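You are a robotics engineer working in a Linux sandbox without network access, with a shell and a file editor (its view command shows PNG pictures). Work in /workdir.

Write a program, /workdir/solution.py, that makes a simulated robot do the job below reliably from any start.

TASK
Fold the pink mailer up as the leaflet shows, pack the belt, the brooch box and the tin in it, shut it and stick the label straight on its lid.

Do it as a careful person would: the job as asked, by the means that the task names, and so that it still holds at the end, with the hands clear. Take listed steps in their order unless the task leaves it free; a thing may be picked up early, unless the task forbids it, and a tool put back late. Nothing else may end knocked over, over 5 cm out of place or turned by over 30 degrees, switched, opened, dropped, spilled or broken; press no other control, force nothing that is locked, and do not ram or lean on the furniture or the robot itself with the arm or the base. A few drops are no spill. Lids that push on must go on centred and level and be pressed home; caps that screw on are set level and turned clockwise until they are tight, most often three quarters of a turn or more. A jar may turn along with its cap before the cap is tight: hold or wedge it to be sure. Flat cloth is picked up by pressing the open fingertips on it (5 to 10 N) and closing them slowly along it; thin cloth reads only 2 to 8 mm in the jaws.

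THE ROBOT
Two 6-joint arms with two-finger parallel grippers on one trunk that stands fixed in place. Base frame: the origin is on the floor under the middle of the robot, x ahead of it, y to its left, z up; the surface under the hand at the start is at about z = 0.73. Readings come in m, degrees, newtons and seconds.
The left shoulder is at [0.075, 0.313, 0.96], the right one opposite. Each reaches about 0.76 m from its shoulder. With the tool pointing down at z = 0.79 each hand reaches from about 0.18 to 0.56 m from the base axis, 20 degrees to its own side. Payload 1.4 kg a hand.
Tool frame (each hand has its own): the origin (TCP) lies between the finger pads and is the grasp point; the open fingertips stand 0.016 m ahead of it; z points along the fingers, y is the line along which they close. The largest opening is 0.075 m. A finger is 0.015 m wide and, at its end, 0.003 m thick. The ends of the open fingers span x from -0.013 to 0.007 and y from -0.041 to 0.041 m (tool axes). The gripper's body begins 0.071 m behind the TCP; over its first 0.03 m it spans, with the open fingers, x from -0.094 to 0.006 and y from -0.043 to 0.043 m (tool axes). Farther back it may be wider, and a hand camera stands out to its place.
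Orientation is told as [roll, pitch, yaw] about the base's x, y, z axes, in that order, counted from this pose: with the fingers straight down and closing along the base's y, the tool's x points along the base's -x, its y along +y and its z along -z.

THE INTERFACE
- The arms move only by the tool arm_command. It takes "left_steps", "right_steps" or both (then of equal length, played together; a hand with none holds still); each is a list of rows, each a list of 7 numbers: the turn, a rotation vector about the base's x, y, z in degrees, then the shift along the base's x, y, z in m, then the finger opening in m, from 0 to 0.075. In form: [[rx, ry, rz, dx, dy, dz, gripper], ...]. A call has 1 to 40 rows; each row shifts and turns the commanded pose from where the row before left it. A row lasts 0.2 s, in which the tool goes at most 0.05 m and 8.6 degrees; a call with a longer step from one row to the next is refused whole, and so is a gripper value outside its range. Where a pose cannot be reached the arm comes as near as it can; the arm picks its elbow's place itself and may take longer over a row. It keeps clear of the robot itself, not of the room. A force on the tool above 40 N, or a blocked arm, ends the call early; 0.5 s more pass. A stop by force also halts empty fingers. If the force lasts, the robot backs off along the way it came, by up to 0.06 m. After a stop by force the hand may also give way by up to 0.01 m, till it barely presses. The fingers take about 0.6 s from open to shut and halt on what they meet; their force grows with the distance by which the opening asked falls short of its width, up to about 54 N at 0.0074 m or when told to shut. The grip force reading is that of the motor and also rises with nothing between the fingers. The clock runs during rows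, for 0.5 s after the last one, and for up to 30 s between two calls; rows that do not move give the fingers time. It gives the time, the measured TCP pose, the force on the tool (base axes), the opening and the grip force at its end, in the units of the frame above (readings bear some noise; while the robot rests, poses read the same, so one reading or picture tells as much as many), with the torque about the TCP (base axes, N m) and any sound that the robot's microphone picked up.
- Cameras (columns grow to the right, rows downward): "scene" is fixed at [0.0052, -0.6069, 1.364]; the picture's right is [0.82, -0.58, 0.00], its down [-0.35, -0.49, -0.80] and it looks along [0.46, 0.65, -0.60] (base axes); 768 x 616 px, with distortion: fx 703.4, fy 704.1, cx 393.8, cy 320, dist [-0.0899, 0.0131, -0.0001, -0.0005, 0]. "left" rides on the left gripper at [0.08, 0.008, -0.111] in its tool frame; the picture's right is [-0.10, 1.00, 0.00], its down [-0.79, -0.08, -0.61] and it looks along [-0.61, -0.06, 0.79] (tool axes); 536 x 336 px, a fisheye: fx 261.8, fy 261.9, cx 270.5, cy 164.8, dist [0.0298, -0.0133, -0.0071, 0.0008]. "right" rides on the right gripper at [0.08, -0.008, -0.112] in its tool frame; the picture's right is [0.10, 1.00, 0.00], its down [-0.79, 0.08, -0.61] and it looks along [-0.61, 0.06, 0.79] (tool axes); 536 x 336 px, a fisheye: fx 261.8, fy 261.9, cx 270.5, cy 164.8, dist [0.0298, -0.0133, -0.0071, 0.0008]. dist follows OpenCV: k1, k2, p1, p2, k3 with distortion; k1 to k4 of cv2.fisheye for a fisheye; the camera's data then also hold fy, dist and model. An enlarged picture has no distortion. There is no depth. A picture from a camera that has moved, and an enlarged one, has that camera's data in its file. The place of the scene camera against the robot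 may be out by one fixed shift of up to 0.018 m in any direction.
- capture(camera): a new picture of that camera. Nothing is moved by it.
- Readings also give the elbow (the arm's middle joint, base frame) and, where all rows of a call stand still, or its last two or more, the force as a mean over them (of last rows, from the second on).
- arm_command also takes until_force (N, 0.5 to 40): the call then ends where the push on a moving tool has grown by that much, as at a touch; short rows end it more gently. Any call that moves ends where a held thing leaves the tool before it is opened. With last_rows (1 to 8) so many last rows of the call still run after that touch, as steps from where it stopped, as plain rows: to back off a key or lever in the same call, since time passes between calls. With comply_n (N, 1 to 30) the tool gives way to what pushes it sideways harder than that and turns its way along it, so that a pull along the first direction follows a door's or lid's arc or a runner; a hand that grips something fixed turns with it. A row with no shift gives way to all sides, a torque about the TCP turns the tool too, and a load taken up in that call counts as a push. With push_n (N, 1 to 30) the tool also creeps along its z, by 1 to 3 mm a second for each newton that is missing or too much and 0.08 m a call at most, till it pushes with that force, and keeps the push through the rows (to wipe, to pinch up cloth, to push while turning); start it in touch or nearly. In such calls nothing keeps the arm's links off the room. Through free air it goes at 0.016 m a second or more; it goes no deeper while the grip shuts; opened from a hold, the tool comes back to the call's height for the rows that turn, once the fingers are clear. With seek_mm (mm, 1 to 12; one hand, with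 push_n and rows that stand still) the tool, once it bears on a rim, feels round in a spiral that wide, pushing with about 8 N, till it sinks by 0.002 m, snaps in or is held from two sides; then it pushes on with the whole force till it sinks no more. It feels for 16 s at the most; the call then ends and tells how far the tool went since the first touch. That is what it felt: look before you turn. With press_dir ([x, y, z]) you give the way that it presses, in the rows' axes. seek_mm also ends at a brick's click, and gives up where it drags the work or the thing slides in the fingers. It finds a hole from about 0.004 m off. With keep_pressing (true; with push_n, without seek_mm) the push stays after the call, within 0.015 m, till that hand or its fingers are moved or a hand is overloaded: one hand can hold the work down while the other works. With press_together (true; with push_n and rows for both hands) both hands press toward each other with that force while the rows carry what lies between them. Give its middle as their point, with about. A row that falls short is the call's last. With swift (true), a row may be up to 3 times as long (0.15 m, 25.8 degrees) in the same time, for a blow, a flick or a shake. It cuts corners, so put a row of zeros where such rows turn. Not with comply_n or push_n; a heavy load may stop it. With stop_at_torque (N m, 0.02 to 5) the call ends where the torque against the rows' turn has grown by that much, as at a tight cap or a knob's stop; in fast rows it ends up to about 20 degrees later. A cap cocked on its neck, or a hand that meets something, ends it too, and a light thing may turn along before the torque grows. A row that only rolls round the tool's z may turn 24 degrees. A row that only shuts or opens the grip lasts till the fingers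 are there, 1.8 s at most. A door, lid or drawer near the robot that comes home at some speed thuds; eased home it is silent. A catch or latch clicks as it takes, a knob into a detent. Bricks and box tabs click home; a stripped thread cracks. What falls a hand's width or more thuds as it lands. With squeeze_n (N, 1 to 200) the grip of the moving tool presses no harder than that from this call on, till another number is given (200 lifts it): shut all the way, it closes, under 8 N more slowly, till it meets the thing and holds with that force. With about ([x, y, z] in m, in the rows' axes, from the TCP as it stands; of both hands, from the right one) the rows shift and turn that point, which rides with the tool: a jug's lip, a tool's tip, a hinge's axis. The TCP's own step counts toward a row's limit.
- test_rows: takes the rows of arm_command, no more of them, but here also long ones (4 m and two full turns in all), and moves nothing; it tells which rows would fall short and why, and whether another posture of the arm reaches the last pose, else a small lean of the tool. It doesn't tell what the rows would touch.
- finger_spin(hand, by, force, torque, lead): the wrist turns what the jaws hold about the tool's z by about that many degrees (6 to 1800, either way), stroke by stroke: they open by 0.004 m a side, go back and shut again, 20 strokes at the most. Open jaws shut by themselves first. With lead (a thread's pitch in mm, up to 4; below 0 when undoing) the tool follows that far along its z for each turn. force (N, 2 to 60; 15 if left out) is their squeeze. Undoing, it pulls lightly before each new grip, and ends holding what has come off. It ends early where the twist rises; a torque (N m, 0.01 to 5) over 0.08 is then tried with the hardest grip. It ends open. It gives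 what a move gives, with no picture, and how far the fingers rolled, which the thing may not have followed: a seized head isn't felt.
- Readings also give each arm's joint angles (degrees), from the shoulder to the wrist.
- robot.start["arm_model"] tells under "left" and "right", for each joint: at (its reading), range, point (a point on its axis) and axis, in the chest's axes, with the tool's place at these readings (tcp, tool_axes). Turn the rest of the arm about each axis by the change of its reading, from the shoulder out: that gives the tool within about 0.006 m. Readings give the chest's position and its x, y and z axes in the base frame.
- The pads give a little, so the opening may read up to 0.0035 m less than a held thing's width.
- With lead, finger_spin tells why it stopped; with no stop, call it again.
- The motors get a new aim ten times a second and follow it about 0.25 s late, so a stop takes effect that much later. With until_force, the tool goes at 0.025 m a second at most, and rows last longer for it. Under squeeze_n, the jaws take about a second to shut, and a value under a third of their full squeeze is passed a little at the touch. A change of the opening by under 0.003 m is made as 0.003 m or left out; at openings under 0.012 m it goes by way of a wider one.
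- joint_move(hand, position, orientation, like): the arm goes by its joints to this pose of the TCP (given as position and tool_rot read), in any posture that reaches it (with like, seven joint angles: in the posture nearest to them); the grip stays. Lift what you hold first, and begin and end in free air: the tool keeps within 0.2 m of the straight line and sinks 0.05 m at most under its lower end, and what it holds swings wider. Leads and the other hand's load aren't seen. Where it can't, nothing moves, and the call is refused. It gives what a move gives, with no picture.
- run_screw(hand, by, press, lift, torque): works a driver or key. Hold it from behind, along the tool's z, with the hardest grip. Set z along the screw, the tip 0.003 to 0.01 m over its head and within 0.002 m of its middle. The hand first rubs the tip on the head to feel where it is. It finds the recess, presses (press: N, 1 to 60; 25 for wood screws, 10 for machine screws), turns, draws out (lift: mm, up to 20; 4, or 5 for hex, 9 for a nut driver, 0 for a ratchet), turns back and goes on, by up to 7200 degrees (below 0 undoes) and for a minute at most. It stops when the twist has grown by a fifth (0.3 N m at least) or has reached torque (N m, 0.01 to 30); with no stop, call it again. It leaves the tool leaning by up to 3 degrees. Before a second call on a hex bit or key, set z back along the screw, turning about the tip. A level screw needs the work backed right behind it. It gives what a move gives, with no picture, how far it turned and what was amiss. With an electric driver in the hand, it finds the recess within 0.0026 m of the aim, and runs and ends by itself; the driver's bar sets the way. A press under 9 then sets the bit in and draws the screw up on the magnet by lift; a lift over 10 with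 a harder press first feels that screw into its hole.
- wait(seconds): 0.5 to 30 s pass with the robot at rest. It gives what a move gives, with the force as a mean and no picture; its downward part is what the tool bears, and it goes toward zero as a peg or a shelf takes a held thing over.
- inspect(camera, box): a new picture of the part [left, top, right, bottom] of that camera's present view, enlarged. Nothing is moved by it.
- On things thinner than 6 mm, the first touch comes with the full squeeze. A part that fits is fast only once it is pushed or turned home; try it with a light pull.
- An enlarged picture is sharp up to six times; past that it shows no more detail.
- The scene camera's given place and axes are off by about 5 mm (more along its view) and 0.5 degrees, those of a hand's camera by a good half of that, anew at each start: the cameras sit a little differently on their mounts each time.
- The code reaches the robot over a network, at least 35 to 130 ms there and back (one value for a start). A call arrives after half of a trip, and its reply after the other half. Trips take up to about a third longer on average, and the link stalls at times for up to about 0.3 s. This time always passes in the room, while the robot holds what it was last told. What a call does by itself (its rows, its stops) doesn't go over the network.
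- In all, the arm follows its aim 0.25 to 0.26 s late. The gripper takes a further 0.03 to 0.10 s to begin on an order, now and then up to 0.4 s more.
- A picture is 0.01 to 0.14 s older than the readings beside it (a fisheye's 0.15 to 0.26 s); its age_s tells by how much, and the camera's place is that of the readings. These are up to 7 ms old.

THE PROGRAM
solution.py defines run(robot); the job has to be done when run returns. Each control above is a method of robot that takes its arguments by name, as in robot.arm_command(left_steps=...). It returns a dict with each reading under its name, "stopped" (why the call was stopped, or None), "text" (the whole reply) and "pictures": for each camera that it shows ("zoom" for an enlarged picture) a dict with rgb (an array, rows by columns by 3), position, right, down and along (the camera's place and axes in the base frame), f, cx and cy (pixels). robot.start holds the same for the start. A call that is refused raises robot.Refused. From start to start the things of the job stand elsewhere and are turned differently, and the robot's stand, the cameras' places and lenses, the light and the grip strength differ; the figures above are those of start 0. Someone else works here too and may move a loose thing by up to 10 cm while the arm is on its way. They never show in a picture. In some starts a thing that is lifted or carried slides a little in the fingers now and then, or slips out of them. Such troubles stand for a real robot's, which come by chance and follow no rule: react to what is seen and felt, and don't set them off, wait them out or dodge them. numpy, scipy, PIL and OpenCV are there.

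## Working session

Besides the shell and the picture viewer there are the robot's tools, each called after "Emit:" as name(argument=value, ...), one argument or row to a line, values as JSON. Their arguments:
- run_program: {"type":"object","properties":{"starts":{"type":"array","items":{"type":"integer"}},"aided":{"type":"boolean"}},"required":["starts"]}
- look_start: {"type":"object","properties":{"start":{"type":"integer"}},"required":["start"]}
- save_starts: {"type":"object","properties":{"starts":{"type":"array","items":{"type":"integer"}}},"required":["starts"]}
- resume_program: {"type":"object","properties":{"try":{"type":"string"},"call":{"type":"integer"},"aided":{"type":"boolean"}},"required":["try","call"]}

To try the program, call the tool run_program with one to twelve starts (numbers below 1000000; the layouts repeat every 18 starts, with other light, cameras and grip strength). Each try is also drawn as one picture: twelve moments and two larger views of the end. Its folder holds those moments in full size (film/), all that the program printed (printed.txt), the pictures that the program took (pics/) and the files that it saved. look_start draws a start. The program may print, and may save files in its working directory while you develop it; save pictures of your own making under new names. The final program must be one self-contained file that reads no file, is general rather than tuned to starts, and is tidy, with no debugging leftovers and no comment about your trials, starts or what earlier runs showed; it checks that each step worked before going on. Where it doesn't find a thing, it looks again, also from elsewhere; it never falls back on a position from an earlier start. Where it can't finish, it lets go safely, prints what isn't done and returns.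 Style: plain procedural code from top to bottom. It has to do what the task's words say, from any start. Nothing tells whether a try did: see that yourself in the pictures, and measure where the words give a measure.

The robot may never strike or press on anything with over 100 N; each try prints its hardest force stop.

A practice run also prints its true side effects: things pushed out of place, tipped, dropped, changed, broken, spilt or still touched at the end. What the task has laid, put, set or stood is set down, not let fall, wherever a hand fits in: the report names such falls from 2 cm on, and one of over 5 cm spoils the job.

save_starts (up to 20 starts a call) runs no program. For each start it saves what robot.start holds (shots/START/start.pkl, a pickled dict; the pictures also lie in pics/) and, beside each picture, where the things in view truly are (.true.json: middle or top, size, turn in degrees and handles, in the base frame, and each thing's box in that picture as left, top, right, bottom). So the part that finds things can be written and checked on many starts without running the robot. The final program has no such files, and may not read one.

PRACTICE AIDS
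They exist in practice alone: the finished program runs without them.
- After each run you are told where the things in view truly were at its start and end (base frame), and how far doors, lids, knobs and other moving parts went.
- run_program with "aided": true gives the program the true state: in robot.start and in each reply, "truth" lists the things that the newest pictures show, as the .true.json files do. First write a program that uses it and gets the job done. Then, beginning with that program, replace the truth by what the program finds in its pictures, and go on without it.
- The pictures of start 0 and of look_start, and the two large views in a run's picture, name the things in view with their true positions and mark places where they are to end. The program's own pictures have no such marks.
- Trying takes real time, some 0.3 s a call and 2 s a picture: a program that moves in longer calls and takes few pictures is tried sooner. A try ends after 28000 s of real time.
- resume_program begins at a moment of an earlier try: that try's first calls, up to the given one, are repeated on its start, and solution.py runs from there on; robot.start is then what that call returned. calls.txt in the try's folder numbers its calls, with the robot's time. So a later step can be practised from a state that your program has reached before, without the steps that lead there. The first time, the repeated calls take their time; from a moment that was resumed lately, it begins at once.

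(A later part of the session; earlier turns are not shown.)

```bash
cd /workdir; cat src/10_geometry.py src/20_motion.py
```

```text
"""Fold a roll-end mailer, pack three things in it, shut it and label it.

Lengths are in millimetres and angles in degrees, except where the robot is spoken to.
The mailer's own frame has its origin on the table under the middle of its base,
X to the right, Y toward the lid and Z up.
"""
import re

import cv2
import numpy as np
from scipy.optimize import least_squares
from scipy.spatial import ConvexHull
from scipy.spatial.transform import Rotation

HANDS = ("left", "right")
X_AXIS, Y_AXIS, UP = np.eye(3)
STATE = {}


class Failed(Exception):
    """A step did not work and cannot be mended."""


# ---------------------------------------------------------------- small geometry

def sin(a):
    return np.sin(np.radians(a))


def cos(a):
    return np.cos(np.radians(a))


def vec(*v):
    return np.array(v, float)


def unit(v):
    v = np.asarray(v, float)
    return v / np.linalg.norm(v, axis=-1, keepdims=True)


def dot(a, b):
    return (a * b).sum(-1, keepdims=True)


def cross(a, b):
    return a[..., [1, 2, 0]] * b[..., [2, 0, 1]] - a[..., [2, 0, 1]] * b[..., [1, 2, 0]]


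def angle_of(x, y):
    return np.degrees(np.arctan2(y, x))


def skew(v):
    return vec([0, -v[2], v[1]], [v[2], 0, -v[0]], [-v[1], v[0], 0])


def turn(rotvec):
    """Rotation matrix of a rotation vector."""
    angle = np.linalg.norm(rotvec)
    if angle < 1e-9:
        return np.eye(3)
    k = skew(np.asarray(rotvec, float) / angle)
    return np.eye(3) + sin(angle) * k + (1 - cos(angle)) * k @ k


def rotvec(R):
    return np.degrees(Rotation.from_matrix(R).as_rotvec())


def axes(z, x):
    """Tool axes with the fingers along z and the camera's side as near to x as can be."""
    z = unit(z)
    x = unit(x - z * dot(z, x))
    return np.stack([x, cross(z, x), z], -1)


def wrap(angle, period=360):
    return (angle + period / 2) % period - period / 2


# ---------------------------------------------------------------- the arms' kinematics
# A pose is that of the middle of the fingertips, which stand TIP ahead of the robot's TCP.
# These functions take one pose or an array of them.

TIP = 16.0
SIDE = {"left": -1, "right": 1}
SHOULDER = {"left": vec(60, 300, 960), "right": vec(60, -300, 960)}
UPPER_ARM, FOREARM, WRIST, HAND, ROLL_OFFSET, ELBOW_BEND = 264.0, 252.3, 74.0, 182.1, 44.5, 13.75
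JOINT_LOW = vec(-148, -88, ELBOW_BEND, -88, 2, -118)
JOINT_HIGH = vec(173, 118, 175, 88, 178, 118)
STIFFNESS = vec(80, 80, 80, 10, 10, 10) * np.pi / 180      # N m a degree
TOOL_DOWN = np.diag([-1.0, 1.0, -1.0])


def forward(hand, q):
    """Fingertip position, tool axes, joint axes and joint points at the joint angles q."""
    s = SIDE[hand]
    q = np.split(q, 6, -1)
    out = cos(s * q[0]) * (1, 0, 0) + sin(s * q[0]) * (0, 1, 0)
    across = cross(UP, out)
    a1 = 90 - q[1]
    a2 = a1 - q[2] + ELBOW_BEND
    a3 = a2 - q[3] - ELBOW_BEND
    shoulder = SHOULDER[hand] + 20 * out
    elbow = shoulder + UPPER_ARM * (cos(a1) * out + sin(a1) * UP)
    wrist = elbow + FOREARM * (cos(a2) * out + sin(a2) * UP)
    link = cos(a3) * out + sin(a3) * UP
    centre = wrist + WRIST * link
    k = cross(link, across)
    z = cos(s * (90 - q[4])) * link + sin(s * (90 - q[4])) * across
    x = -cos(s * q[5]) * k - sin(s * q[5]) * cross(z, k)
    return (centre + HAND * z + ROLL_OFFSET * x, np.stack([x, cross(z, x), z], -1),
            np.stack([s * UP + 0 * z, across, across, across, -s * k, s * z], -2),
            np.stack([SHOULDER[hand] + 0 * z, shoulder, elbow, wrist, centre, centre], -2))


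def inverse(hand, p, R):
    """Joint angles for a pose, and how far they keep from their limits (below 0: out of reach)."""
    s = SIDE[hand]
    x, z = R[..., 0], R[..., 2]
    centre = p - HAND * z - ROLL_OFFSET * x - SHOULDER[hand]
    out = unit(centre * (1, 1, 0))
    across = cross(UP, out)
    link = unit(z - across * dot(z, across))
    wrist = centre - WRIST * link
    r, h = dot(wrist, out) - 20, wrist[..., 2:]
    span = np.hypot(r, h)
    bend = np.arccos(np.clip((UPPER_ARM ** 2 + span ** 2 - FOREARM ** 2) / (2 * UPPER_ARM * span), -1, 1))
    a1 = angle_of(r, h) + np.degrees(bend)
    a2 = angle_of(r - UPPER_ARM * cos(a1), h - UPPER_ARM * sin(a1))
    a3 = angle_of(dot(link, out), link[..., 2:])
    k = cross(link, across)
    q = np.concatenate([s * angle_of(out[..., :1], out[..., 1:2]), 90 - a1, a1 - a2 + ELBOW_BEND,
                        wrap(a2 - a3 - ELBOW_BEND), 90 - s * angle_of(dot(z, link), dot(z, across)),
                        s * angle_of(-dot(x, k), -dot(x, cross(z, k)))], -1)
    return q, np.concatenate([q - JOINT_LOW, JOINT_HIGH - q, UPPER_ARM + FOREARM - span], -1).min(-1)


def jacobian(hand, q, point=None):
    """Shift (mm) and turn (degrees) of a point on the tool for a degree of each joint."""
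    p, _, joint_axes, points = forward(hand, q)
    levers = (p if point is None else point)[..., None, :] - points
    return np.concatenate([np.radians(cross(joint_axes, levers)), joint_axes], -1).swapaxes(-1, -2)


def gravity_torque(hand, q):
    """Rough torque (N m) that the arm's own weight puts on each joint."""
    _, R, joint_axes, points = forward(hand, q)
    centres = (points + np.roll(points, -1, -2)) / 2
    centres[..., 5, :] = points[..., 5, :] + R @ vec(10, 0, 70)
    borne = np.triu(np.ones((6, 6))) * 9.81 * vec(0, 1.2, 1.0, 0.45, 0.35, 0.7)
    levers = borne @ centres - borne.sum(1)[:, None] * points
    return dot(cross(levers, -UP), joint_axes)[..., 0] / 1000


# ---------------------------------------------------------------- moving the arms
# Paths are planned for the true fingertips. The commands differ from them by the calibrated
# errors of the joints, by what the soft joints need to push with a given force, and by their friction.

ARM = {}
# Rows: the joints' offsets, their sag for each N m, and the shift and turn of the camera on its mount.
USUAL_ERRORS = np.array([[0] * 6, [0, 0.06, 0.07, 0.45, 0.4, 0], [0] * 6], float)
ERROR_SPREAD = np.array([[2] * 6, [0, 0.03, 0.05, 0.2, 0.2, 0], [3, 3, 3, 0.3, 0.3, 0.3]])
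FLEX = vec(0.06, 0.06, 0.07, 0.45, 0.4, 0.4)             # degrees a N m by which the links give, unseen by the motors
FRICTION = vec(0.2, 0.45, 0.4, 0.35, 0.25, 0.25)       # degrees by which a joint trails its command
MOST_LAG = vec(7.5, 7.5, 7.5, 11, 11, 11, 112)           # by how much a command may lead each joint, and the fingertips


def start_arms(robot):
    STATE.update({"robot": robot, "reply": robot.start, "heard": "", "at work on": (), "drags": 0, "locked": []})
    for hand in HANDS:
        ARM[hand] = dict(zip(("offset", "sag", "mount"), USUAL_ERRORS), way_out=[])
        (p, R), (eye, camera_axes) = read_pose(hand), given_pose(robot.start["pictures"][hand])
        ARM[hand]["camera"] = (R.T @ (eye - p), R.T @ camera_axes)
        restart_arm(hand, 1000 * robot.start[hand + "_finger_gap"])


def pose(p, R, gap=0.0, force=(0, 0, 0), finger=0):
    """A waypoint. With finger +1 or -1, p is the end of that finger's pad instead of the middle."""
    return dict(p=np.asarray(p, float) - finger * gap / 2 * R[..., 1], R=R, gap=float(gap),
                force=np.asarray(force, float), torque=np.zeros(3), finger=finger)


def contact(way):
    return way["p"] + np.asarray(way["finger"] * way["gap"] / 2)[..., None] * way["R"][..., 1]


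def read_pose(hand):
    reply = STATE["reply"]
    R = Rotation.from_euler("xyz", reply[hand + "_tool_rot"], degrees=True).as_matrix() @ TOOL_DOWN
    return 1000 * vec(*reply[hand + "_position"]) + TIP * R[:, 2], R


def given_pose(picture):
    """The place and axes of a camera as its picture tells them."""
    u, _, v = np.linalg.svd(np.array([picture["right"], picture["down"], picture["along"]]).T)
    return 1000 * np.array(picture["position"]), u @ v


def read_joints(hand):
    return inverse(hand, *read_pose(hand))[0]


def joint_error(hand, q, load=0.0):
    """By how much the joints truly stand off their readings, while they push with these torques."""
    return ARM[hand]["offset"] + ARM[hand]["sag"] * gravity_torque(hand, q) - FLEX * load


def true_pose(hand):
    q = read_joints(hand)
    return forward(hand, q + joint_error(hand, q, ARM[hand]["load"]))[:2]


def read_gap(hand):
    return 1000 * STATE["reply"][hand + "_finger_gap"]


def restart_arm(hand, gap, load=0.0):
    """After a stop the arm is commanded to about where it reads, or read while it still bore a load."""
    q = read_joints(hand)
    ARM[hand].update(command=forward(hand, q + FLEX * load)[:2], q=q, drift=np.zeros(6), trim=np.zeros(6), load=0.0, exact=False)
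    ARM[hand]["aim"] = pose(*true_pose(hand), min(gap, 75))


def between(a, b, t):
    w = {k: a[k] + t * (b[k] - a[k]) for k in ("p", "gap", "force", "torque", "finger")}
    return {**b, **w, "R": turn(t * rotvec(b["R"] @ a["R"].T)) @ a["R"]}


def push_torque(hand, q, way):
    """The joints' torques for a waypoint's force; less if the arm would lag so far as to count as blocked."""
    wrench = np.concatenate([np.degrees(way["force"]) / 1000, way["torque"]], -1)
    slopes = jacobian(hand, q, contact(way))
    torque = (wrench[..., None] * slopes).sum(-2)
    lag = torque / STIFFNESS
    lag = np.concatenate([lag, np.linalg.norm(slopes[..., :3, :] @ lag[..., None], axis=-2)], -1)
    return torque / np.maximum(1, np.abs(lag / MOST_LAG).max(-1, keepdims=True))


def as_commanded(hand, way):
    """The pose that the robot is told for a waypoint, which is the one that its own guard looks at."""
    q = inverse(hand, way["p"], way["R"])[0]
    torque = push_torque(hand, q, way)
    p, R = forward(hand, q - joint_error(hand, q, torque) + torque / STIFFNESS)[:2]
    return {**way, "p": p, "R": R}


def row_to(hand, way):
    """The row of arm_command that takes a hand to a waypoint close by."""
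    arm = ARM[hand]
    q, margin = inverse(hand, way["p"], way["R"])
    if margin < 0:
        raise Failed(f"a place is out of the {hand} arm's reach")
    torque = push_torque(hand, q, way)
    q = q - joint_error(hand, q, torque)
    arm["drift"] = np.clip(arm["drift"] + (q - arm["q"]) / 0.25, -1, 1)
    arm["trim"] = arm["trim"] * np.exp(-np.abs(q - arm["q"]) / 3)
    p, R = forward(hand, q + torque / STIFFNESS + FRICTION * arm["drift"] + arm["trim"])[:2]
    p0, R0 = arm["command"]
    shift = (p - TIP * R[:, 2]) - (p0 - TIP * R0[:, 2])
    arm.update(command=(p, R), aim=way, q=q, load=torque)
    return [*rotvec(R @ R0.T), *(shift / 1000), float(np.clip(way.get("shut", way["gap"]), 0, 75)) / 1000]


def play(ways, **options):
    """Play as many waypoints, a row each, as fit in one call. Gives how many were passed, and any reason to stop."""
    before = {hand: dict(ARM[hand]) for hand in ways[0]}
    steps, numbers = {hand + "_steps": [] for hand in before}, []
    try:
        for number, way in enumerate(ways):
            if len(numbers) > 35:
                break
            rows = [row_to(hand, way[hand]) for hand in before]
            count = int(max(max(np.linalg.norm(r[:3]) / 8.4, np.linalg.norm(r[3:6]) / 0.048) for r in rows)) + 1
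            numbers += [number] * count
            for step, r in zip(steps.values(), rows):
                step += [[float(v) / count for v in r[:6]] + [r[6]]] * count
        verdict = STATE["robot"].test_rows(**steps)["text"]
        if "fall short" in verdict:
            raise Failed("the arms cannot make a move: " + verdict)
    except Failed:
        ARM.update(before)
        raise
    STATE["reply"] = STATE["robot"].arm_command(**steps, **options)
    STATE["heard"] += STATE["reply"].get("heard") or ""
    stop = STATE["reply"]["stopped"]
    row = re.search(r"row (\d+)", stop or "")
    return numbers[int(row[1]) - 1] if row else numbers[-1] + 1, stop


def spaced(paths, speed, spin, push):
    """The hands' waypoints for each row, at so many mm, degrees and newtons a row."""
    paths = {hand: [ARM[hand]["aim"]] + (path if isinstance(path, list) else [path]) for hand, path in paths.items()}
    longest = max(map(len, paths.values()))
    paths = {hand: path + path[-1:] * (longest - len(path)) for hand, path in paths.items()}
    ways = []
    for i in range(1, longest):
        count = max(max(np.linalg.norm(path[i]["p"] - path[i - 1]["p"]) / speed,
                        np.linalg.norm(rotvec(path[i]["R"] @ path[i - 1]["R"].T)) / spin,
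                        np.linalg.norm(path[i]["force"] - path[i - 1]["force"]) / push,
                        abs(path[i]["gap"] - path[i - 1]["gap"]) / 25) for path in paths.values())
        count = max(1, int(np.ceil(count - 1e-6)))
        ways += [{hand: between(path[i - 1], path[i], (k + 1) / count) for hand, path in paths.items()}
                 for k in range(count)]
    return ways


def move(paths, speed=20.0, spin=6.0, push=4.0, rest=1, patience=2, **options):
    """Lead one hand or both through waypoints. A stop slackens both arms; they go on gently, so many times."""
    ways = spaced(paths, speed, spin, push)
    ways += ways[-1:] * rest
    while ways:
        passed, stop = play(ways, **options)
        ways = ways[passed:]
        if stop:
            note("STOP", stop[:70])  #dev
            aims = {hand: ARM[hand]["aim"] for hand in HANDS}
            for hand, aim in aims.items():
                restart_arm(hand, aim["gap"], ARM[hand]["load"] * (hand not in stop))
                ARM[hand]["aim"]["shut"] = aim.get("shut", aim["gap"])
            patience -= 1
            if patience < 0:
                raise Failed("an arm was stopped: " + stop)
            ways = [{**aims, **way} for way in ways]
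            ways = spaced(ways[0] if ways else aims, 3, 2, 1.5) + ways[1:]


def jump(hand, way):
    """Go by the joints to a pose in free air; this also tells the robot the exact command."""
    q = inverse(hand, way["p"], way["R"])[0]
    q = q - joint_error(hand, q)
    p, R = forward(hand, q)[:2]
    STATE["reply"] = STATE["robot"].joint_move(
        hand=hand, position=[float(v) for v in (p - TIP * R[:, 2]) / 1000],
        orientation=[float(v) for v in Rotation.from_matrix(R @ TOOL_DOWN).as_euler("xyz", degrees=True)],
        like=[float(v) for v in np.insert(q, 2, 0)])
    ARM[hand].update(command=(p, R), aim=dict(way, gap=ARM[hand]["aim"]["gap"]), q=q, drift=np.zeros(6), trim=np.zeros(6),
                     exact=True)


def settle(hand, tolerance=1.0):
    """In free air, nudge the joints until the fingertips are where they are meant to be."""
    for _ in range(4):
        arm = ARM[hand]
        lag = arm["q"] - read_joints(hand)
        slope = jacobian(hand, arm["q"])[:3]
        if np.linalg.norm(slope @ lag) < tolerance:
            break
        large = np.linalg.norm(slope * lag, axis=0) > tolerance / 2
        arm["trim"] = arm["trim"] + np.where(large & (lag * arm["drift"] > 0), lag, 0)
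        arm["drift"] = np.where(large, np.sign(lag), arm["drift"])
        move({hand: arm["aim"]}, rest=0)
    note("settle", hand, _, jacobian(hand, arm["q"])[:3] @ (arm["q"] - read_joints(hand)))  #dev
```

```bash
cd /workdir; cat src/30_model.py
```

```text
# ---------------------------------------------------------------- the mailer as hinged panels

CARD = 3.0
TABLE = 730.0
MAILER = dict(place=vec(380, -60, TABLE), yaw=-90.0, folds={})


def circle(x, y, radius, first, last, count):
    return [(x + radius * cos(a), y + radius * sin(a)) for a in np.linspace(first, last, count)]


def mirror(points, sx=1, sy=1):
    """Mirrored points, still anticlockwise."""
    return [(sx * x, sy * y) for x, y in points][::sx * sy]


def edge_samples(lines, step=4):
    """Points (x, y, dx, dy) about a step apart along the lines."""
    samples = []
    for line in lines:
        for a, b in zip(np.array(line[:-1], float), np.array(line[1:], float)):
            count = max(1, round(np.linalg.norm(b - a) / step))
            samples += [[*(a + (b - a) * (i + 0.5) / count), *unit(b - a)] for i in range(count)]
    return np.array(samples).reshape(-1, 4)


def blank_panels():
    """Each panel's parent, crease, outline and cut edges on the flat blank."""
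    panels = {}

    def add(name, parent, crease, outline, cuts):
        panels[name] = dict(parent=parent, crease=vec(*crease, 0), outline=np.array(outline, float),
                            out=np.sign(vec(*crease, 0)), cuts=edge_samples(cuts), hull=ConvexHull(outline).equations,
                            rim=edge_samples([outline + outline[:1]] * ("wall top" not in name), 8))

    slot = [(79.3, 16.8), (79.3, 39.5), (84.3, 39.5), (84.3, 16.8), (79.3, 16.8)]
    rim = [(-85, -114.7), *circle(0, -114.7, 11, 180, 0, 7), (85, -114.7)]
    tuck = [(72.5, 218.5), *circle(52, 253, 20.5, 0, 90, 5)]
    tuck += mirror(tuck, -1)
    ear = [(85, 57), (130.5, 57), (134.3, 61.5), (134.3, 96.8), (109.5, 111.2), (85, 112.4)]
    wing = [(77.5, 117.5), (85, 118.7), (96.7, 124.4), (109.5, 135.4), (120.3, 148.7), (128.6, 162), (128.6, 194),
            (77.5, 212.4)]
    outer = [(88, -55.3), (149.5, -55.3), (149.5, 55.3), (88, 55.3)]
    inner = [(156.5, -51), (214.5, -48.2), (214.5, 48.2), (156.5, 51)]
    add("base", None, (0, 0), [(-88, -54), (88, -54), (88, 54), (-88, 54)],
        [mirror(slot, sx, sy) for sx in (1, -1) for sy in (1, -1)])
    add("front wall", "base", (0, -54), [(-85, -54), *rim, (85, -54)], [rim])
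    add("back wall", "base", (0, 54), [(85, 54), (85, 115), (-85, 115), (-85, 54)], [])
    add("lid", "back wall", (0, 115), [(77.5, 115), (77.5, 218.5), (-77.5, 218.5), (-77.5, 115)], [])
    add("tuck", "lid", (0, 218.5), tuck, [tuck])
    for side, s in SIDE.items():
        add(side + " front ear", "front wall", (85 * s, 0), mirror(ear, s, -1), [mirror(ear, s, -1)])
        add(side + " back ear", "back wall", (85 * s, 0), mirror(ear, s), [mirror(ear, s)])
        add(side + " lid wing", "lid", (77.5 * s, 0), mirror(wing, s), [mirror(wing, s)])
        add(side + " outer wall", "base", (88 * s, 0), mirror(outer, s),
            [mirror([(95, -55.3), outer[1]], s, sy) for sy in (1, -1)])
        add(side + " wall top", side + " outer wall", (149.5 * s, 0),
            mirror([(149.5, -51), inner[0], inner[3], (149.5, 51)], s), [])
        add(side + " inner wall", side + " wall top", (156.5 * s, 0), mirror(inner, s),
            [mirror(inner[:2] + [(214.5, -39)], s, sy) for sy in (1, -1)] + [mirror([(214.5, -16), (214.5, 16)], s)])
    return panels


PANELS = blank_panels()
# Which points of the panels' rims lie on cut edges rather than on creases.
IS_CUT = np.concatenate([np.linalg.norm(panel["rim"][:, None] * (1, 1, 5, 5) - np.vstack([panel["cuts"] * (1, 1, 5, 5), [0] * 4]), axis=2).min(1) < 3
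                         for panel in PANELS.values()])


def panel_frames(mailer):
    """For each panel (R, t): a point of the flat blank's middle plane lies at R @ point + t."""
    frames = {"base": (turn(mailer["yaw"] * UP), mailer["place"] + CARD / 2 * UP)}
    for name, panel in PANELS.items():
        if panel["parent"]:
            R0, t0 = frames[panel["parent"]]
            R = turn(cross(panel["out"], UP) * mailer["folds"].get(name, 0))
            frames[name] = (R0 @ R, t0 + R0 @ (panel["crease"] - R @ panel["crease"]))
    return frames


def within(outline, points):
    a, b = outline, np.roll(outline, -1, 0)
    x, y = points[:, :1], points[:, 1:2]
    crossing = x < (b[:, 0] - a[:, 0]) * (y - a[:, 1]) / (b[:, 1] - a[:, 1] + 1e-9) + a[:, 0]
    return (((a[:, 1] > y) != (b[:, 1] > y)) & crossing).sum(1) % 2 == 1


def first_hit(frames, eye, points):
    """Where the rays from the eye first meet card: 1 at the points themselves, infinite if nowhere."""
    nearest = np.full(len(points), np.inf)
    for name, (R, t) in frames.items():
        e, q = (eye - t) @ R, (points - t) @ R
        along = (np.sign(e[2]) * CARD / 2 - e[2]) / (q[:, 2] - e[2] + 1e-9)
        met = (along > 0) & within(PANELS[name]["outline"], e + along[:, None] * (q - e))
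        nearest = np.where(met, np.minimum(along, nearest), nearest)
    return nearest


def on_mailer(*point):
    return MAILER["place"] + along_mailer(*point)


def along_mailer(*direction):
    return turn(MAILER["yaw"] * UP) @ vec(*direction)


def in_mailer(point):
    return (point - MAILER["place"]) @ turn(MAILER["yaw"] * UP)


def fold(name):
    return MAILER["folds"].get(name, 0.0)


def folded(changes=(), without=()):
    """The panels' frames as they are, or as they would be with some folds changed."""
    frames = panel_frames({**MAILER, "folds": {**MAILER["folds"], **dict(changes)}})
    return {name: frame for name, frame in frames.items() if name not in without}


def on_panel(name, x, y):
    """Where a point of the flat blank now is, in the mailer's frame."""
    R, t = folded()[name]
    return in_mailer(R @ vec(x, y, 0) + t)


def panel_axes(name, changes=()):
    """Where the flat blank's X, Y and Z now point on a panel, in the mailer's frame."""
    return (turn(-MAILER["yaw"] * UP) @ folded(changes)[name][0]).T


# ---------------------------------------------------------------- room for the hands

def gripper_balls():
    """Rows (x, y, z, radius, finger) that roughly fill the shut gripper, from its fingertips."""
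    balls = []
    for z, half in ((-3, 1.6), (-10, 2.3), (-19, 3.4), (-30, 5), (-42, 7.5), (-55, 10.5), (-70, 13.5)):
        far = np.interp(-z, (0, 51, 71), (-6, -55, -94))
        for x in np.linspace(6 - half, far + half, 2 + int((6 - far) / 18)):
            balls += [(x, s * half, z, half, s) for s in (1, -1)]
    balls += [(x, y, -102, 17, 0) for x in (-9, -33, -56, -79) for y in (-27, 0, 27)]
    balls += [(-ROLL_OFFSET, 0, z, 36, 0) for z in (-130, -155, -182)]
    balls += [(x, 0, -140, 12, 0) for x in (5, 30, 55)] + [(84, 0, -135, 24, 0)]
    return np.array(balls)


GRIPPER = gripper_balls()
# Balls along the arm, as mixtures of the shoulder, the elbow, the wrist and the wrist's centre.
LINK_BALLS = np.array([(0, 0, 0.5, 0.5), *((0, t, 1 - t, 0) for t in np.linspace(0, 1, 6)), (0.2, 0.8, 0, 0), (0.4, 0.6, 0, 0)])
RADII = np.r_[GRIPPER[:, 3], 46, [46] * len(LINK_BALLS)]
# The room that each ball should keep from the card, which the fingertips are meant to touch.
CARD_ROOM = np.r_[np.minimum(-0.22 * GRIPPER[:, 2] - 3, 18), [18] * (1 + len(LINK_BALLS))]
# Boxes are (middle, axes, half size).
BODY = [(vec(0, 0, 823), np.eye(3), vec(152, 480, 23)), *((vec(60, y, 900), np.eye(3), vec(55, 55, 70)) for y in (300, -300))]
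ROOM = {}


def arm_balls(hand, way):
    """Middles of the balls round the gripper, the wrist and the arm."""
    local = GRIPPER[:, :3] + np.multiply.outer(way["gap"], GRIPPER[:, 4:] * (0, 0.5, 0))
    _, _, joint_axes, joints = forward(hand, inverse(hand, way["p"], way["R"])[0])
    motor = joints[..., 4:5, :] - 64 * SIDE[hand] * joint_axes[..., 4:5, :]
    links = LINK_BALLS @ joints[..., 1:5, :]
    return np.concatenate([way["p"][..., None, :] + local @ way["R"].swapaxes(-1, -2), motor, links], -2)


def box_gaps(points, boxes):
    return np.min([np.linalg.norm(np.maximum(np.abs((points - middle) @ R) - half, 0), axis=-1)
                   for middle, R, half in boxes], 0)


def hand_gaps(balls, others):
    squares = dot(balls, balls) + dot(others, others)[:, 0] - 2 * balls @ others.T
    return (np.sqrt(np.abs(squares)) - RADII).min(-1) - RADII


def card_gaps(balls, frames):
    least = balls[..., 2] - MAILER["place"][2]
    for name, (R, t) in frames.items():
        hull, local = PANELS[name]["hull"], (balls - t) @ R
        aside = np.maximum((local[..., :2] @ hull[:, :2].T + hull[:, 2]).max(-1), 0)
        least = np.minimum(least, np.hypot(aside, local[..., 2]) - CARD / 2)
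    return least - RADII


def other(hand):
    return HANDS[1 - HANDS.index(hand)]


def room_gaps(hand, way, beside):
    """For each ball, how far it keeps from the robot, the things about and the other hand's poses beside it."""
    order = as_commanded(hand, way)
    balls, told = arm_balls(hand, way), arm_balls(hand, order)
    gaps = [box_gaps(balls, BODY) - RADII, 1.5 * (box_gaps(told, BODY) - RADII - 15)]
    for name, box in ROOM.items():
        gaps.append(box_gaps(balls, [box]) - RADII + (20 - CARD_ROOM) * (name in STATE["at work on"]))
    for theirs in beside:
        gaps += [hand_gaps(balls, arm_balls(other(hand), theirs)) + 0.8 * CARD_ROOM - 4,
                 hand_gaps(told, arm_balls(other(hand), as_commanded(other(hand), theirs))) - 4]
    return np.min(gaps, 0)


def crowding(hand, way, shapes, beside=None):
    """How short of room a pose is, or each of an array of them; infinite if it cannot be taken."""
    order = as_commanded(hand, way)
    joints = np.minimum(inverse(hand, way["p"], way["R"])[1], inverse(hand, order["p"], order["R"])[1])
    short = 20 - room_gaps(hand, way, [ARM[other(hand)]["aim"]] if beside is None else beside)
    balls = arm_balls(hand, way)
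    for frames in shapes:
        short = np.maximum(short, CARD_ROOM - card_gaps(balls, frames))
    short = np.maximum(np.concatenate([short, 24 - 2 * joints[..., None]], -1), 0)
    return np.where(short.max(-1) < 18, short.max(-1) ** 2 + 0.2 * (short ** 2).sum(-1), np.inf)


def stacked(ways):
    """Waypoints, or waypoints of arrays, as one waypoint of arrays."""
    return {key: np.array([way[key] for way in ways]) for key in ("p", "R", "gap", "force", "torque", "finger")}


def least_crowded(hand, paths, shapes=None, beside=None):
    """(cost, path) of the first of several paths with enough room, or else of the one with the most."""
    best = (np.inf, None)
    for path in paths:
        cost = crowding(hand, stacked(path), [folded()] if shapes is None else shapes, beside).max()
        if cost < best[0]:
            best = (cost, path)
        if cost < 40:
            break
    return best


def roomiest(hand, paths, shapes=None, beside=None):
    cost, path = least_crowded(hand, paths, shapes, beside)
    note("room", hand, cost)  #dev
    if path is None:
        raise Failed(f"there is no room for the {hand} hand to work")
    return path


def home(hand, gap=75.0):
    return pose(vec(250, -380 * SIDE[hand], 940), TOOL_DOWN, gap)


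def clearance(hand, way, bulk=0.0):
    """How far an arm keeps from everything, with a thing of some bulk at its fingertips."""
    gaps = np.minimum(card_gaps(arm_balls(hand, way), folded()), room_gaps(hand, way, [ARM[other(hand)]["aim"]]))
    return (gaps - bulk * (CARD_ROOM < 0)).min(-1)


def travel(hand, goal, rest=1, bulk=0.0):
    """Go through free air to a pose, by a detour if the straight way in the joints is not clear."""
    start = ARM[hand]["aim"]
    (first, _), (last, margin), (away, _) = (inverse(hand, w["p"], w["R"]) for w in (start, goal, home(hand)))
    if margin < 0:
        raise Failed(f"a place is out of the {hand} arm's reach")
    ends = [(w["p"], min(clearance(hand, w, bulk), 25) - 3) for w in (start, goal)]
    chance, limits = np.random.default_rng(0), (JOINT_LOW + 3, JOINT_HIGH - 3)
    for attempt in range(400):
        pull = min(0.3 + attempt / 16, 1)
        leads = [inverse(hand, w["p"] + pull * (chance.uniform(0, 70) * UP - chance.uniform(0, 90) * w["R"][:, 2]), w["R"])[0]
                 for w in (start, goal)]
        vias = [q + pull * chance.uniform(0, 1) * (away - q) * (1, 1, 1, 1, 1, chance.uniform(0, 1))
                + pull * chance.normal(0, 8, 6) for q in leads]
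        vias = [leads[0], *vias, leads[1]] if attempt % 2 == 0 else leads
        vias = [np.clip(q, *(np.clip(end + joint_error(hand, q), *limits) for end in limits)) for q in vias if attempt]
        corners = [first, *vias, last]
        joints = np.vstack([np.linspace(a, b, int(np.abs((b - a) / vec(4, 4, 4, 7, 7, 8)).max()) + 2)[1:]
                            for a, b in zip(corners[:-1], corners[1:])])
        p, R = forward(hand, joints)[:2]
        gain, enough = (0.15, 22) if attempt < 100 else (0.05, 22 - attempt / 35)
        needed = np.minimum(enough, np.minimum(*(c + gain * np.linalg.norm(p - end, axis=1) for end, c in ends)))
        needed -= max(0, attempt - 200) / 30
        gaps = np.interp(np.linspace(0, 1, len(p) + 1)[1:], (0.4, 0.7), (start["gap"], goal["gap"]))
        if (clearance(hand, dict(pose(p, R), gap=gaps), bulk) > needed).all():
            ways = [dict(goal, p=a, R=b, gap=c) for a, b, c in zip(p, R, gaps)]
            # The robot's guard reckons with the opening that the fingers have when a call begins.
            closing = (gaps > goal["gap"] + 1).sum() + 1 if start["gap"] > goal["gap"] + 15 else 0
            for part, rows in ((ways[:closing], 0), (ways[closing:], rest)):
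                if part:
                    move({hand: part}, speed=45, spin=8.3, rest=rows, patience=0)
            return
    raise Failed(f"there is no free way for the {hand} arm")


# ---------------------------------------------------------------- how to hold the hand along a stroke

def all_stances():
    """Tool axes in the mailer's frame, about 15 degrees apart, from straight down to nearly level."""
    stances = []
    for tilt, step in ((0, 360), (12, 45), (23, 30), (34, 15), (45, 15), (56, 15), (66, 15)):
        for heading in range(0, 360, step):
            lean = turn(tilt * cross(vec(cos(heading), sin(heading), 0), UP))
            stances += [lean @ turn(spin * UP) @ TOOL_DOWN for spin in range(0, 360, 15)]
    return np.array(stances)


STANCES = all_stances()
CAMERA_SIDE, JAW_LINE, POINTING = STANCES.transpose(2, 0, 1)


def knot(point, push=(0, 0, 0), folds=(), force=(0, 0, 0), gap=0.0, finger=0, only=True, panel=None):
    """A place, in the mailer's frame, where a fingertip touches a panel while it pushes one way."""
    return dict(point=vec(*point), push=vec(*push), shapes=[folded(f) for f in (folds if isinstance(folds, list) else [folds])],
                force=vec(*force), gap=gap, finger=finger, only=np.broadcast_to(only, len(STANCES)), panel=panel)


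def overlap(hand, k, way):
    """How far the fingers would reach through the panel that their tip is to push."""
    (R, t), hull = k["shapes"][0][k["panel"]], PANELS[k["panel"]]["hull"]
    local = (arm_balls(hand, way) - t) @ R
    aside = (local[..., :2] @ hull[:, :2].T + hull[:, 2]).max(-1)
    depth = np.sign(along_mailer(*k["push"]) @ R[:, 2]) * local[..., 2] + CARD / 2
    return np.maximum(np.minimum(depth, 3 - aside) + RADII, 0)[..., np.flatnonzero(GRIPPER[:, 4])].max(-1)


def knot_pose(k, stance):
    """The fingertip stands back from the card by what it measures that way."""
    back = np.abs(k["push"] @ STANCES[stance]) @ (4.5, 1.5 if k["finger"] else 3.0, 0)
    return pose(MAILER["place"] + (k["point"] - back[..., None] * k["push"]) @ turn(MAILER["yaw"] * UP).T,
                turn(MAILER["yaw"] * UP) @ STANCES[stance], k["gap"], along_mailer(*k["force"]), k["finger"])


def knot_costs(hand, k, beside=None):
    """The stances that can be taken at a knot, how short of room they are, and their joint angles."""
    stances = np.flatnonzero(k["only"])
    way = knot_pose(k, stances)
    q, margin = inverse(hand, way["p"], way["R"])
    stances, q = stances[margin > 3], q[margin > 3]
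    way = knot_pose(k, stances)
    cost = crowding(hand, way, k["shapes"], beside) + (4 * overlap(hand, k, way) ** 2 if k["panel"] else 0)
    best = np.argsort(cost)[:min(500, np.isfinite(cost).sum())]
    return stances[best], cost[best], q[best]


def plan(hand, knots, beside=None):
    """Waypoints through the knots, with the hand turned so that it has room and turns little."""
    layers = []
    for k in knots:
        stances, cost, q = knot_costs(hand, k, beside)
        before = None
        if layers and len(stances):
            last, total, last_q, _ = layers[-1]
            cosines = (STANCES[stances].reshape(-1, 9) @ STANCES[last].reshape(-1, 9).T - 1) / 2
            swing = np.degrees(np.arccos(np.clip(cosines, -1, 1)))
            steps = total + np.where((swing < 25) & (np.abs(q[:, None] - last_q).max(2) < 45), 0.1 * swing ** 2, np.inf)
            before, cost = steps.argmin(1), cost + steps.min(1)
        if not np.isfinite(cost).any():
            note("no plan at", len(layers), k["point"], len(stances))  #dev
            raise Failed(f"there is no room for the {hand} hand to work")
        layers.append((stances, cost, q, before))
    ways, choice = [], layers[-1][1].argmin()
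    note("plan", hand, layers[-1][1].min())  #dev
    for k, (stances, _, _, before) in zip(knots[::-1], layers[::-1]):
        ways.insert(0, knot_pose(k, stances[choice]))
        choice = None if before is None else before[choice]
    return ways
```

```bash
cd /workdir; cat src/60_moves.py src/70_place.py
```

```text
# ---------------------------------------------------------------- ways of handling the card
# A hand that is at work has a way out, by which it leaves when it is done or when something goes wrong.

def tool(z, x):
    """Tool axes from directions in the mailer's frame."""
    return axes(along_mailer(*z), along_mailer(*x))


def slanted(tilt, heading, roll=0.0):
    """Tool axes that point down and, by the tilt, along a heading in the mailer's frame (0 is X, 90 is Y)."""
    out = vec(cos(heading), sin(heading), 0)
    R = tool(sin(tilt) * out - cos(tilt) * UP, -out)
    return turn(roll * R[:, 2]) @ R


def overhang(R, thickness=3.0):
    """How far the lowest corner of a fingertip lies under the middle of its end."""
    return 4.0 * abs(R[2, 0]) + thickness * abs(R[2, 1])


def shifted(way, shift=(0, 0, 0), **changes):
    return {**way, "p": way["p"] + shift, **changes}


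def slack(way, rise=0.0):
    return shifted(way, rise * UP, force=np.zeros(3), torque=np.zeros(3))


def carried(way, place, yaw):
    """A waypoint as it is when the mailer has gone to another place."""
    T = turn((yaw - MAILER["yaw"]) * UP)
    return {**way, "p": place + (way["p"] - MAILER["place"]) @ T.T, "R": T @ way["R"], "force": way["force"] @ T.T}


def pause(seconds):
    STATE["reply"] = STATE["robot"].wait(seconds=seconds)


def enter(hand, path, bulk=0.0):
    """Go to the beginning of a path, which is also the way out."""
    travel(hand, path[0], rest=0, bulk=bulk)
    ARM[hand]["way_out"] = path[::-1]


def release(hand, way_out=None):
    """Ease off, open as far as on the way in, and leave."""
    way, out = ARM[hand]["aim"], way_out or ARM[hand]["way_out"]
    ARM[hand]["way_out"] = []
    if out:
        out = out[np.argmin([np.linalg.norm(w["p"] - way["p"]) for w in out]):]
        out = [pose(w["p"], w["R"], w["gap"]) for w in out]
        opened = pose(way["p"], way["R"], out[0]["gap"])
        if opened["gap"] > way.get("shut", way["gap"]) + 3:
            move({hand: slack(way)}, push=3, rest=0)
            out = [opened, opened] + out
        move({hand: out}, speed=11, rest=0, squeeze_n=200)


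def withdraw():
    """Both hands let go, the one that holds the mailer down last, and go home."""
    order = sorted(HANDS, key=lambda hand: ARM[hand].get("holding", False))
    for hand in order:
        release(hand)
        ARM[hand]["holding"] = False
    STATE["at work on"] = ()
    for hand in order[::-1]:
        go_home(hand)


def go_home(hand):
    way = ARM[hand]["aim"]
    if np.linalg.norm(way["p"] - home(hand)["p"]) > 15:
        travel(hand, home(hand), rest=0)
    if not ARM[hand]["exact"]:
        jump(hand, home(hand))


def land(hand, way):
    """From above a place, come down gently and then press as the waypoint says."""
    move({hand: slack(way, 5)}, speed=8, rest=0)
    move({hand: [slack(way, -1.5), shifted(way, force=-4 * UP)]}, speed=1.5, push=1, rest=0)
    move({hand: way}, push=3)


def press_on(hand, way, force):
    enter(hand, [slack(way, 25), slack(way, 8), slack(way)])
    land(hand, shifted(way, force=-force * UP))
    show(hand, "press")  #dev


def hold(hand, spots, beside, folds, force=18.0, gaps=(60, 40, 0)):
    """Press the mailer down at one of some spots, out of the way of the other hand and of the coming folds."""
    best, least = None, np.inf
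    for rank, gap in enumerate(gaps):
        level = (np.abs(JAW_LINE[:, 2]) < 0.02) | (gap == 0)
        for spot in spots:
            k = knot((*spot, CARD)[:3], -UP, [{}, *folds], -force * UP, gap, only=level & (POINTING[:, 2] < -0.55))
            stances, cost, _ = knot_costs(hand, k, beside)
            way = knot_pose(k, stances)
            cost = cost + crowding(hand, slack(way, 25), k["shapes"][:1], beside[:1]) + 60 * rank
            cost = cost + 0.01 * np.degrees(np.arccos(-POINTING[stances, 2])) ** 2
            if len(cost) and cost.min() < least:
                best, least = knot_pose(k, stances[cost.argmin()]), cost.min()
    note("hold", hand, least)  #dev
    if best is None:
        raise Failed(f"there is no room for the {hand} hand to hold the mailer")
    press_on(hand, best, force)
    ARM[hand]["holding"] = True


def pinch(hand, path):
    """Go in along a path and shut the fingers on the faces of a panel."""
    enter(hand, path)
    settle(hand)
    move({hand: path[1:]}, speed=10)
    settle(hand)
    move({hand: shifted(path[-1], gap=CARD, shut=0)}, rest=3, squeeze_n=200)
    show(hand, f"pinched {read_gap(hand):.1f}")  #dev
    if not 1 < read_gap(hand) < 5:
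        raise Failed(f"the {hand} hand did not get hold of the card")
    ARM[hand]["holding"] = True


def bear(hand, force, point=None):
    """Bear down on what a hand has pinched, as if at another point if one is given."""
    way = ARM[hand]["aim"]
    lever = np.zeros(3) if point is None else point - way["p"]
    move({hand: shifted(way, force=-force * UP, torque=cross(lever, -force * UP) / 1000)}, push=2.5, rest=0)


def softness(hand, direction):
    """Millimetres by which the fingertips give to a newton."""
    slopes = direction @ jacobian(hand, ARM[hand]["q"])[:3]
    return float((np.degrees(slopes) / 1000 / STIFFNESS) @ slopes)


def follow(hand, path, hinge, axis, most=3.0):
    """Push a flap round its crease, as hard as it takes to keep up with the waypoints. A pinching hand bears the push."""
    holder, extra, moved = other(hand), 0.0, np.zeros(3)
    grip, (p0, R0) = ARM[holder]["aim"], true_pose(holder)
    for aim in path:
        lag, aimed = 0.0, cross(axis, contact(aim) - hinge)
        for _ in range(3):
            way = shifted(aim, moved, force=turn(-lag / 2 * axis) @ (aim["force"] + extra * unit(aimed)))
            if "shut" in grip:
                back = -0.8 * way["force"] * (1, 1, 0)
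                brace = dict(grip, force=grip["force"] + back, torque=cross(way["p"] - grip["p"], back) / 1000)
                move({hand: way, holder: brace}, speed=8, push=2, rest=0)
                p, R = true_pose(holder)
                moved = p + R @ R0.T @ (hinge - p0) - hinge
            else:
                move({hand: way}, speed=6, push=2, rest=0)
            p, R = true_pose(hand)
            got = cross(axis, contact(dict(way, p=p, R=R)) - hinge - moved)
            lag = angle_of(got @ aimed, cross(got, aimed) @ axis)
            note(f"lag {lag:.0f} r {np.linalg.norm(got):.0f} extra {extra:.1f} moved {moved.round()}", tstr())  #dev
            behind = np.radians(lag) * np.linalg.norm(aimed)
            last, extra = extra, float(np.clip(extra + 0.7 * behind / softness(hand, unit(aimed)), -0.7, most))
            if lag < 10 or last == most:
                break
        if lag > 45:
            raise Failed(f"a flap does not give way to the {hand} hand")


def fold_flap(hand, name, spot, top, forces, reach=42):
    """Fold a flap over with the shut fingers, while the other hand holds the mailer. The spot is on its crease."""
    start, hinge, frame = fold(name), on_panel(name, *spot), panel_axes(name, {name: 0})
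    out, face = PANELS[name]["out"] @ frame, frame[2]

    def at(angle, r=reach, away=0.0, share=1.0, rise=0.0):
        push = -sin(angle) * out + cos(angle) * face
        point = hinge + r * (cos(angle) * out + sin(angle) * face) - (CARD / 2 + away) * push + rise * UP
        force = share * (np.interp(angle, (55, 90), forces) if start < 20 else forces[1])
        return knot(point, push, {name: angle}, force * push, only=POINTING @ push > -0.5, panel=name)

    angles = np.linspace(start, top, int((top - start) / 15) + 2)[1:]
    path = plan(hand, [at(start, reach + 26, 14, 0, 20), at(start, away=12, share=0), at(start, share=0),
                       *(at(angle) for angle in angles)])
    grip = ARM[other(hand)]["aim"]
    enter(hand, path)
    move({hand: path[1]}, speed=10)
    settle(hand)
    move({hand: path[2]}, speed=6, rest=0)
    follow(hand, path[3:], on_mailer(*hinge), along_mailer(*cross(out, face)))
    pause(2)
    closeup(); show(hand, name)  #dev
    rest = MAILER["folds"][name] = 0.6 * (top - 9)
    back = [slack(way) for way, angle in zip(path[2:], (start, *angles)) if angle > rest - 28][::-1]
    away = least_crowded(hand, ([shifted(back[-1], a * along_mailer(*out) + b * UP)] for a, b in ((35, 15), (20, 25), (8, 25))))[1]
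    move({hand: back + (away or []), other(hand): grip}, speed=12, rest=0)
    ARM[hand]["way_out"] = []


# ---------------------------------------------------------------- bringing the mailer to where the hands have room

BEST_PLACE, BEST_YAW = vec(360, -15), -90.0
BASE_CORNERS = [(-70, -56, 0), (70, -56, 0)]


def outline_points():
    return np.vstack([PANELS[name]["cuts"][::3, :2] @ R[:, :2].T + t for name, (R, t) in folded().items()])


def can_slide(outline, place, yaw):
    """Whether the mailer can go straight to a place without brushing anything."""
    places = [(MAILER["place"] + t * (place - MAILER["place"]), MAILER["yaw"] + t * (yaw - MAILER["yaw"])) for t in np.linspace(0, 1, 9)]
    rooms = box_gaps(np.array([p + outline @ turn(a * UP).T for p, a in places]), ROOM.values()).min(1)
    return rooms.min() > min(rooms[0] - 2, 10) and rooms[-1] > min(rooms[0] - 1, 14)


def work(hand, paths, holds=(), shapes=(), tolls=0.0):
    """A hand, the paths that it may choose from, and the poses in which the other hand could hold the mailer meanwhile.

    Paths that come close to the card in one of some shapes cost a toll.
    """
    paths = list(paths)
    ways = stacked([stacked(path if len(path) < 5 else path[1:3] + path[4::3] + path[-1:]) for path in paths])
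    tolls = tolls + np.zeros(len(paths))
    for frames in shapes:
        tolls += (np.maximum(CARD_ROOM - card_gaps(arm_balls(hand, ways), frames), 0) ** 2).sum(2).max(1)
    order = np.argsort(tolls, kind="stable")
    return dict(hand=hand, paths=[paths[i] for i in order], ways=some(ways, order), holds=holds and stacked(holds), tolls=tolls[order])


def presses(hand, spot, force):
    return [pose(on_mailer(*(*spot, CARD)[:3]), slanted(tilt, 90 + SIDE[hand] * heading, roll), 0, -force * UP)
            for tilt in (12, 34) for heading in (30, 80, 130, 180) for roll in (-60, 0, 60, 180)]


def some(ways, which):
    return {key: value[which] for key, value in ways.items()}


def choose(job, place, yaw, limit=np.inf):
    """How short of room the hands would be at a work if the mailer lay at a place, and by which path."""
    hand, ways, best = job["hand"], carried(job["ways"], place, yaw), (limit, None)
    reached = np.flatnonzero(inverse(hand, ways["p"], ways["R"])[1].min(1) > 3)
    for first in range(0, len(reached), 12):
        batch = reached[first:first + 12]
        for cost, i in zip(crowding(hand, some(ways, batch), [], []).max(1) + job["tolls"][batch], batch):
            if job["holds"] and cost < best[0] - 10:
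                cost += crowding(other(hand), carried(job["holds"], place, yaw), [], [some(ways, (i, k)) for k in (0, -3, -1)]).min()
            if cost < best[0] - 10:
                best = (cost, job["paths"][i])
            if best[0] < 15 + job["tolls"][i]:
                return best
    return best


def best_path(job):
    cost, path = choose(job, MAILER["place"], MAILER["yaw"])
    note("room", job["hand"], cost)  #dev
    if path is None:
        raise Failed(f"there is no room for the {job['hand']} hand to work")
    return path


def find_place(options, supported=BASE_CORNERS, toll=0.0):
    """(place, yaw, number of the option) with the most room for one of some lists of works. A move costs a toll."""
    outline, here = in_mailer(outline_points()), vec(*MAILER["place"][:2], MAILER["yaw"])
    spots = np.stack(np.meshgrid(np.arange(270, 481, 8), np.arange(-210, 151, 15), np.arange(-130, -49, 8)), -1).reshape(-1, 3)
    spots = np.vstack([here, spots])
    costs = (((spots - (*BEST_PLACE, BEST_YAW)) / (10, 25, 4)) ** 2).sum(1) + 0.05 * np.linalg.norm(spots - here, axis=1)
    costs[1:] += toll + 200 * STATE["drags"]
    least, best = 1500.0 + 200 * STATE["drags"], None
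    for i in np.argsort(costs):
        if costs[i] >= least:
            break
        place, yaw = vec(*spots[i, :2], MAILER["place"][2]), float(spots[i, 2])
        if (place + supported @ turn(yaw * UP).T)[:, 0].min() > STATE["table edge"] + 6 * (i > 0) and can_slide(outline, place, yaw):
            for number, works in enumerate(options):
                cost = costs[i] + 30 * number
                for job in works:
                    cost += choose(job, place, yaw, least - cost + 1)[0] if cost < least else 0
                if cost < least:
                    least, best = cost, (place, yaw, number)
    if best is None:
        raise Failed("there is no place where the hands have room")
    note("place", least, *best)  #dev
    return best


def is_here(place, yaw):
    return np.linalg.norm(place - MAILER["place"]) < 1 and abs(yaw - MAILER["yaw"]) < 1


def slide(hand, place, yaw):
    """Move the mailer by a wall that the hand has pinched."""
    way = slack(ARM[hand]["aim"])
    goal = carried(way, place, yaw)
    move({hand: [way, slack(way, 2), slack(goal, 2), goal]}, speed=10, spin=3)
    ARM[hand]["way_out"] = [carried(w, place, yaw) for w in ARM[hand]["way_out"]]
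    MAILER.update(place=place, yaw=yaw)


def front_pinches(hand, place, yaw, angle=90.0):
    """Paths onto the front wall from the hand's own side, each with its pose at the place where the mailer is to go."""
    s, lean = SIDE[hand], turn((angle - 90) * along_mailer(-1, 0, 0))
    for tilt in (38, 30, 22, 46):
        for x in (38, 30):
            way = pose(on_mailer(s * x, -54 - 34.5 * cos(angle), 36 * sin(angle)), lean @ slanted(tilt, 90 + 90 * s), 32)
            yield [shifted(way, 45 * UP), way, carried(shifted(way, force=-10 * UP), place, yaw)]


def front_holds(hands=HANDS):
    return [work(hand, front_pinches(hand, MAILER["place"], MAILER["yaw"], 78)) for hand in hands]


def hands_for_front():
    """The hands that have room to take the front wall where it now is."""
    return [job["hand"] for job in front_holds(HANDS[::-1]) if choose(job, MAILER["place"], MAILER["yaw"], 900)[1]]


def hold_front(hands, place, yaw):
    """Pinch the front wall with the first of the hands that has room, set it upright and slide the mailer to a place."""
    plans = [(*least_crowded(hand, front_pinches(hand, place, yaw, fold("front wall")), [], []), hand) for hand in hands]
    _, path, hand = min(plans, key=lambda plan: plan[0])
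    note("room", hand, _)  #dev
    if path is None:
        raise Failed("there is no room to take hold of the front wall")
    go_home(other(hand))
    pinch(hand, path[:2])
    way, upright = ARM[hand]["aim"], turn((fold("front wall") - 90) * along_mailer(1, 0, 0))
    crease = on_mailer(0, -54, CARD / 2)
    move({hand: dict(way, p=crease + upright @ (way["p"] - crease), R=upright @ way["R"])}, spin=3, rest=0)
    MAILER["folds"]["front wall"] = 90.0
    slide(hand, place, yaw)
    return hand


def drag(place, yaw, spreads=(170, 135, 195, 105), height=CARD):
    """Press the shut fingers of both hands on the card, far apart, and move the mailer."""
    force = 6.0
    choices = {hand: [way for x in spreads for way in presses(hand, (SIDE[hand] * x, 0, height), force)] for hand in HANDS}

    def costs(hand, beside):
        ways = stacked(choices[hand])
        return (crowding(hand, ways, [folded()], beside) + np.linspace(0, 30, len(choices[hand]))
                + crowding(hand, carried(ways, place, yaw), [], [carried(way, place, yaw) for way in beside]))

    alone = costs("left", [])
    lefts = np.argsort(alone)[:12]
    pairs = np.array([alone[i] + costs("right", [choices["left"][i]]) for i in lefts])
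    note("room both", pairs.min())  #dev
    if np.isinf(pairs.min()):
        raise Failed("there is no room to move the mailer")
    i, k = np.unravel_index(pairs.argmin(), pairs.shape)
    ways, paths = {"left": choices["left"][lefts[i]], "right": choices["right"][k]}, {}
    STATE["drags"] += 1
    for hand, way in ways.items():
        press_on(hand, way, force)
        goal = carried(way, place, yaw)
        rub = force * (0.7 * unit(goal["p"] - way["p"] + 1e-6) - UP)
        paths[hand] = [dict(way, force=rub), dict(goal, force=rub)]
    move(paths, speed=6, spin=2, push=2)
    closeup(); show("left", "dragged"); show("right", "dragged")  #dev
    ends = {hand: slack(dict(path[-1], p=vec(*true_pose(hand)[0][:2], path[-1]["p"][2]))) for hand, path in paths.items()}
    move({hand: [dict(end, force=-force * UP), end, slack(end, 25)] for hand, end in ends.items()}, push=2, speed=8, rest=0)
    for hand in HANDS:
        ARM[hand]["way_out"] = []
    MAILER.update(place=place, yaw=yaw)
```

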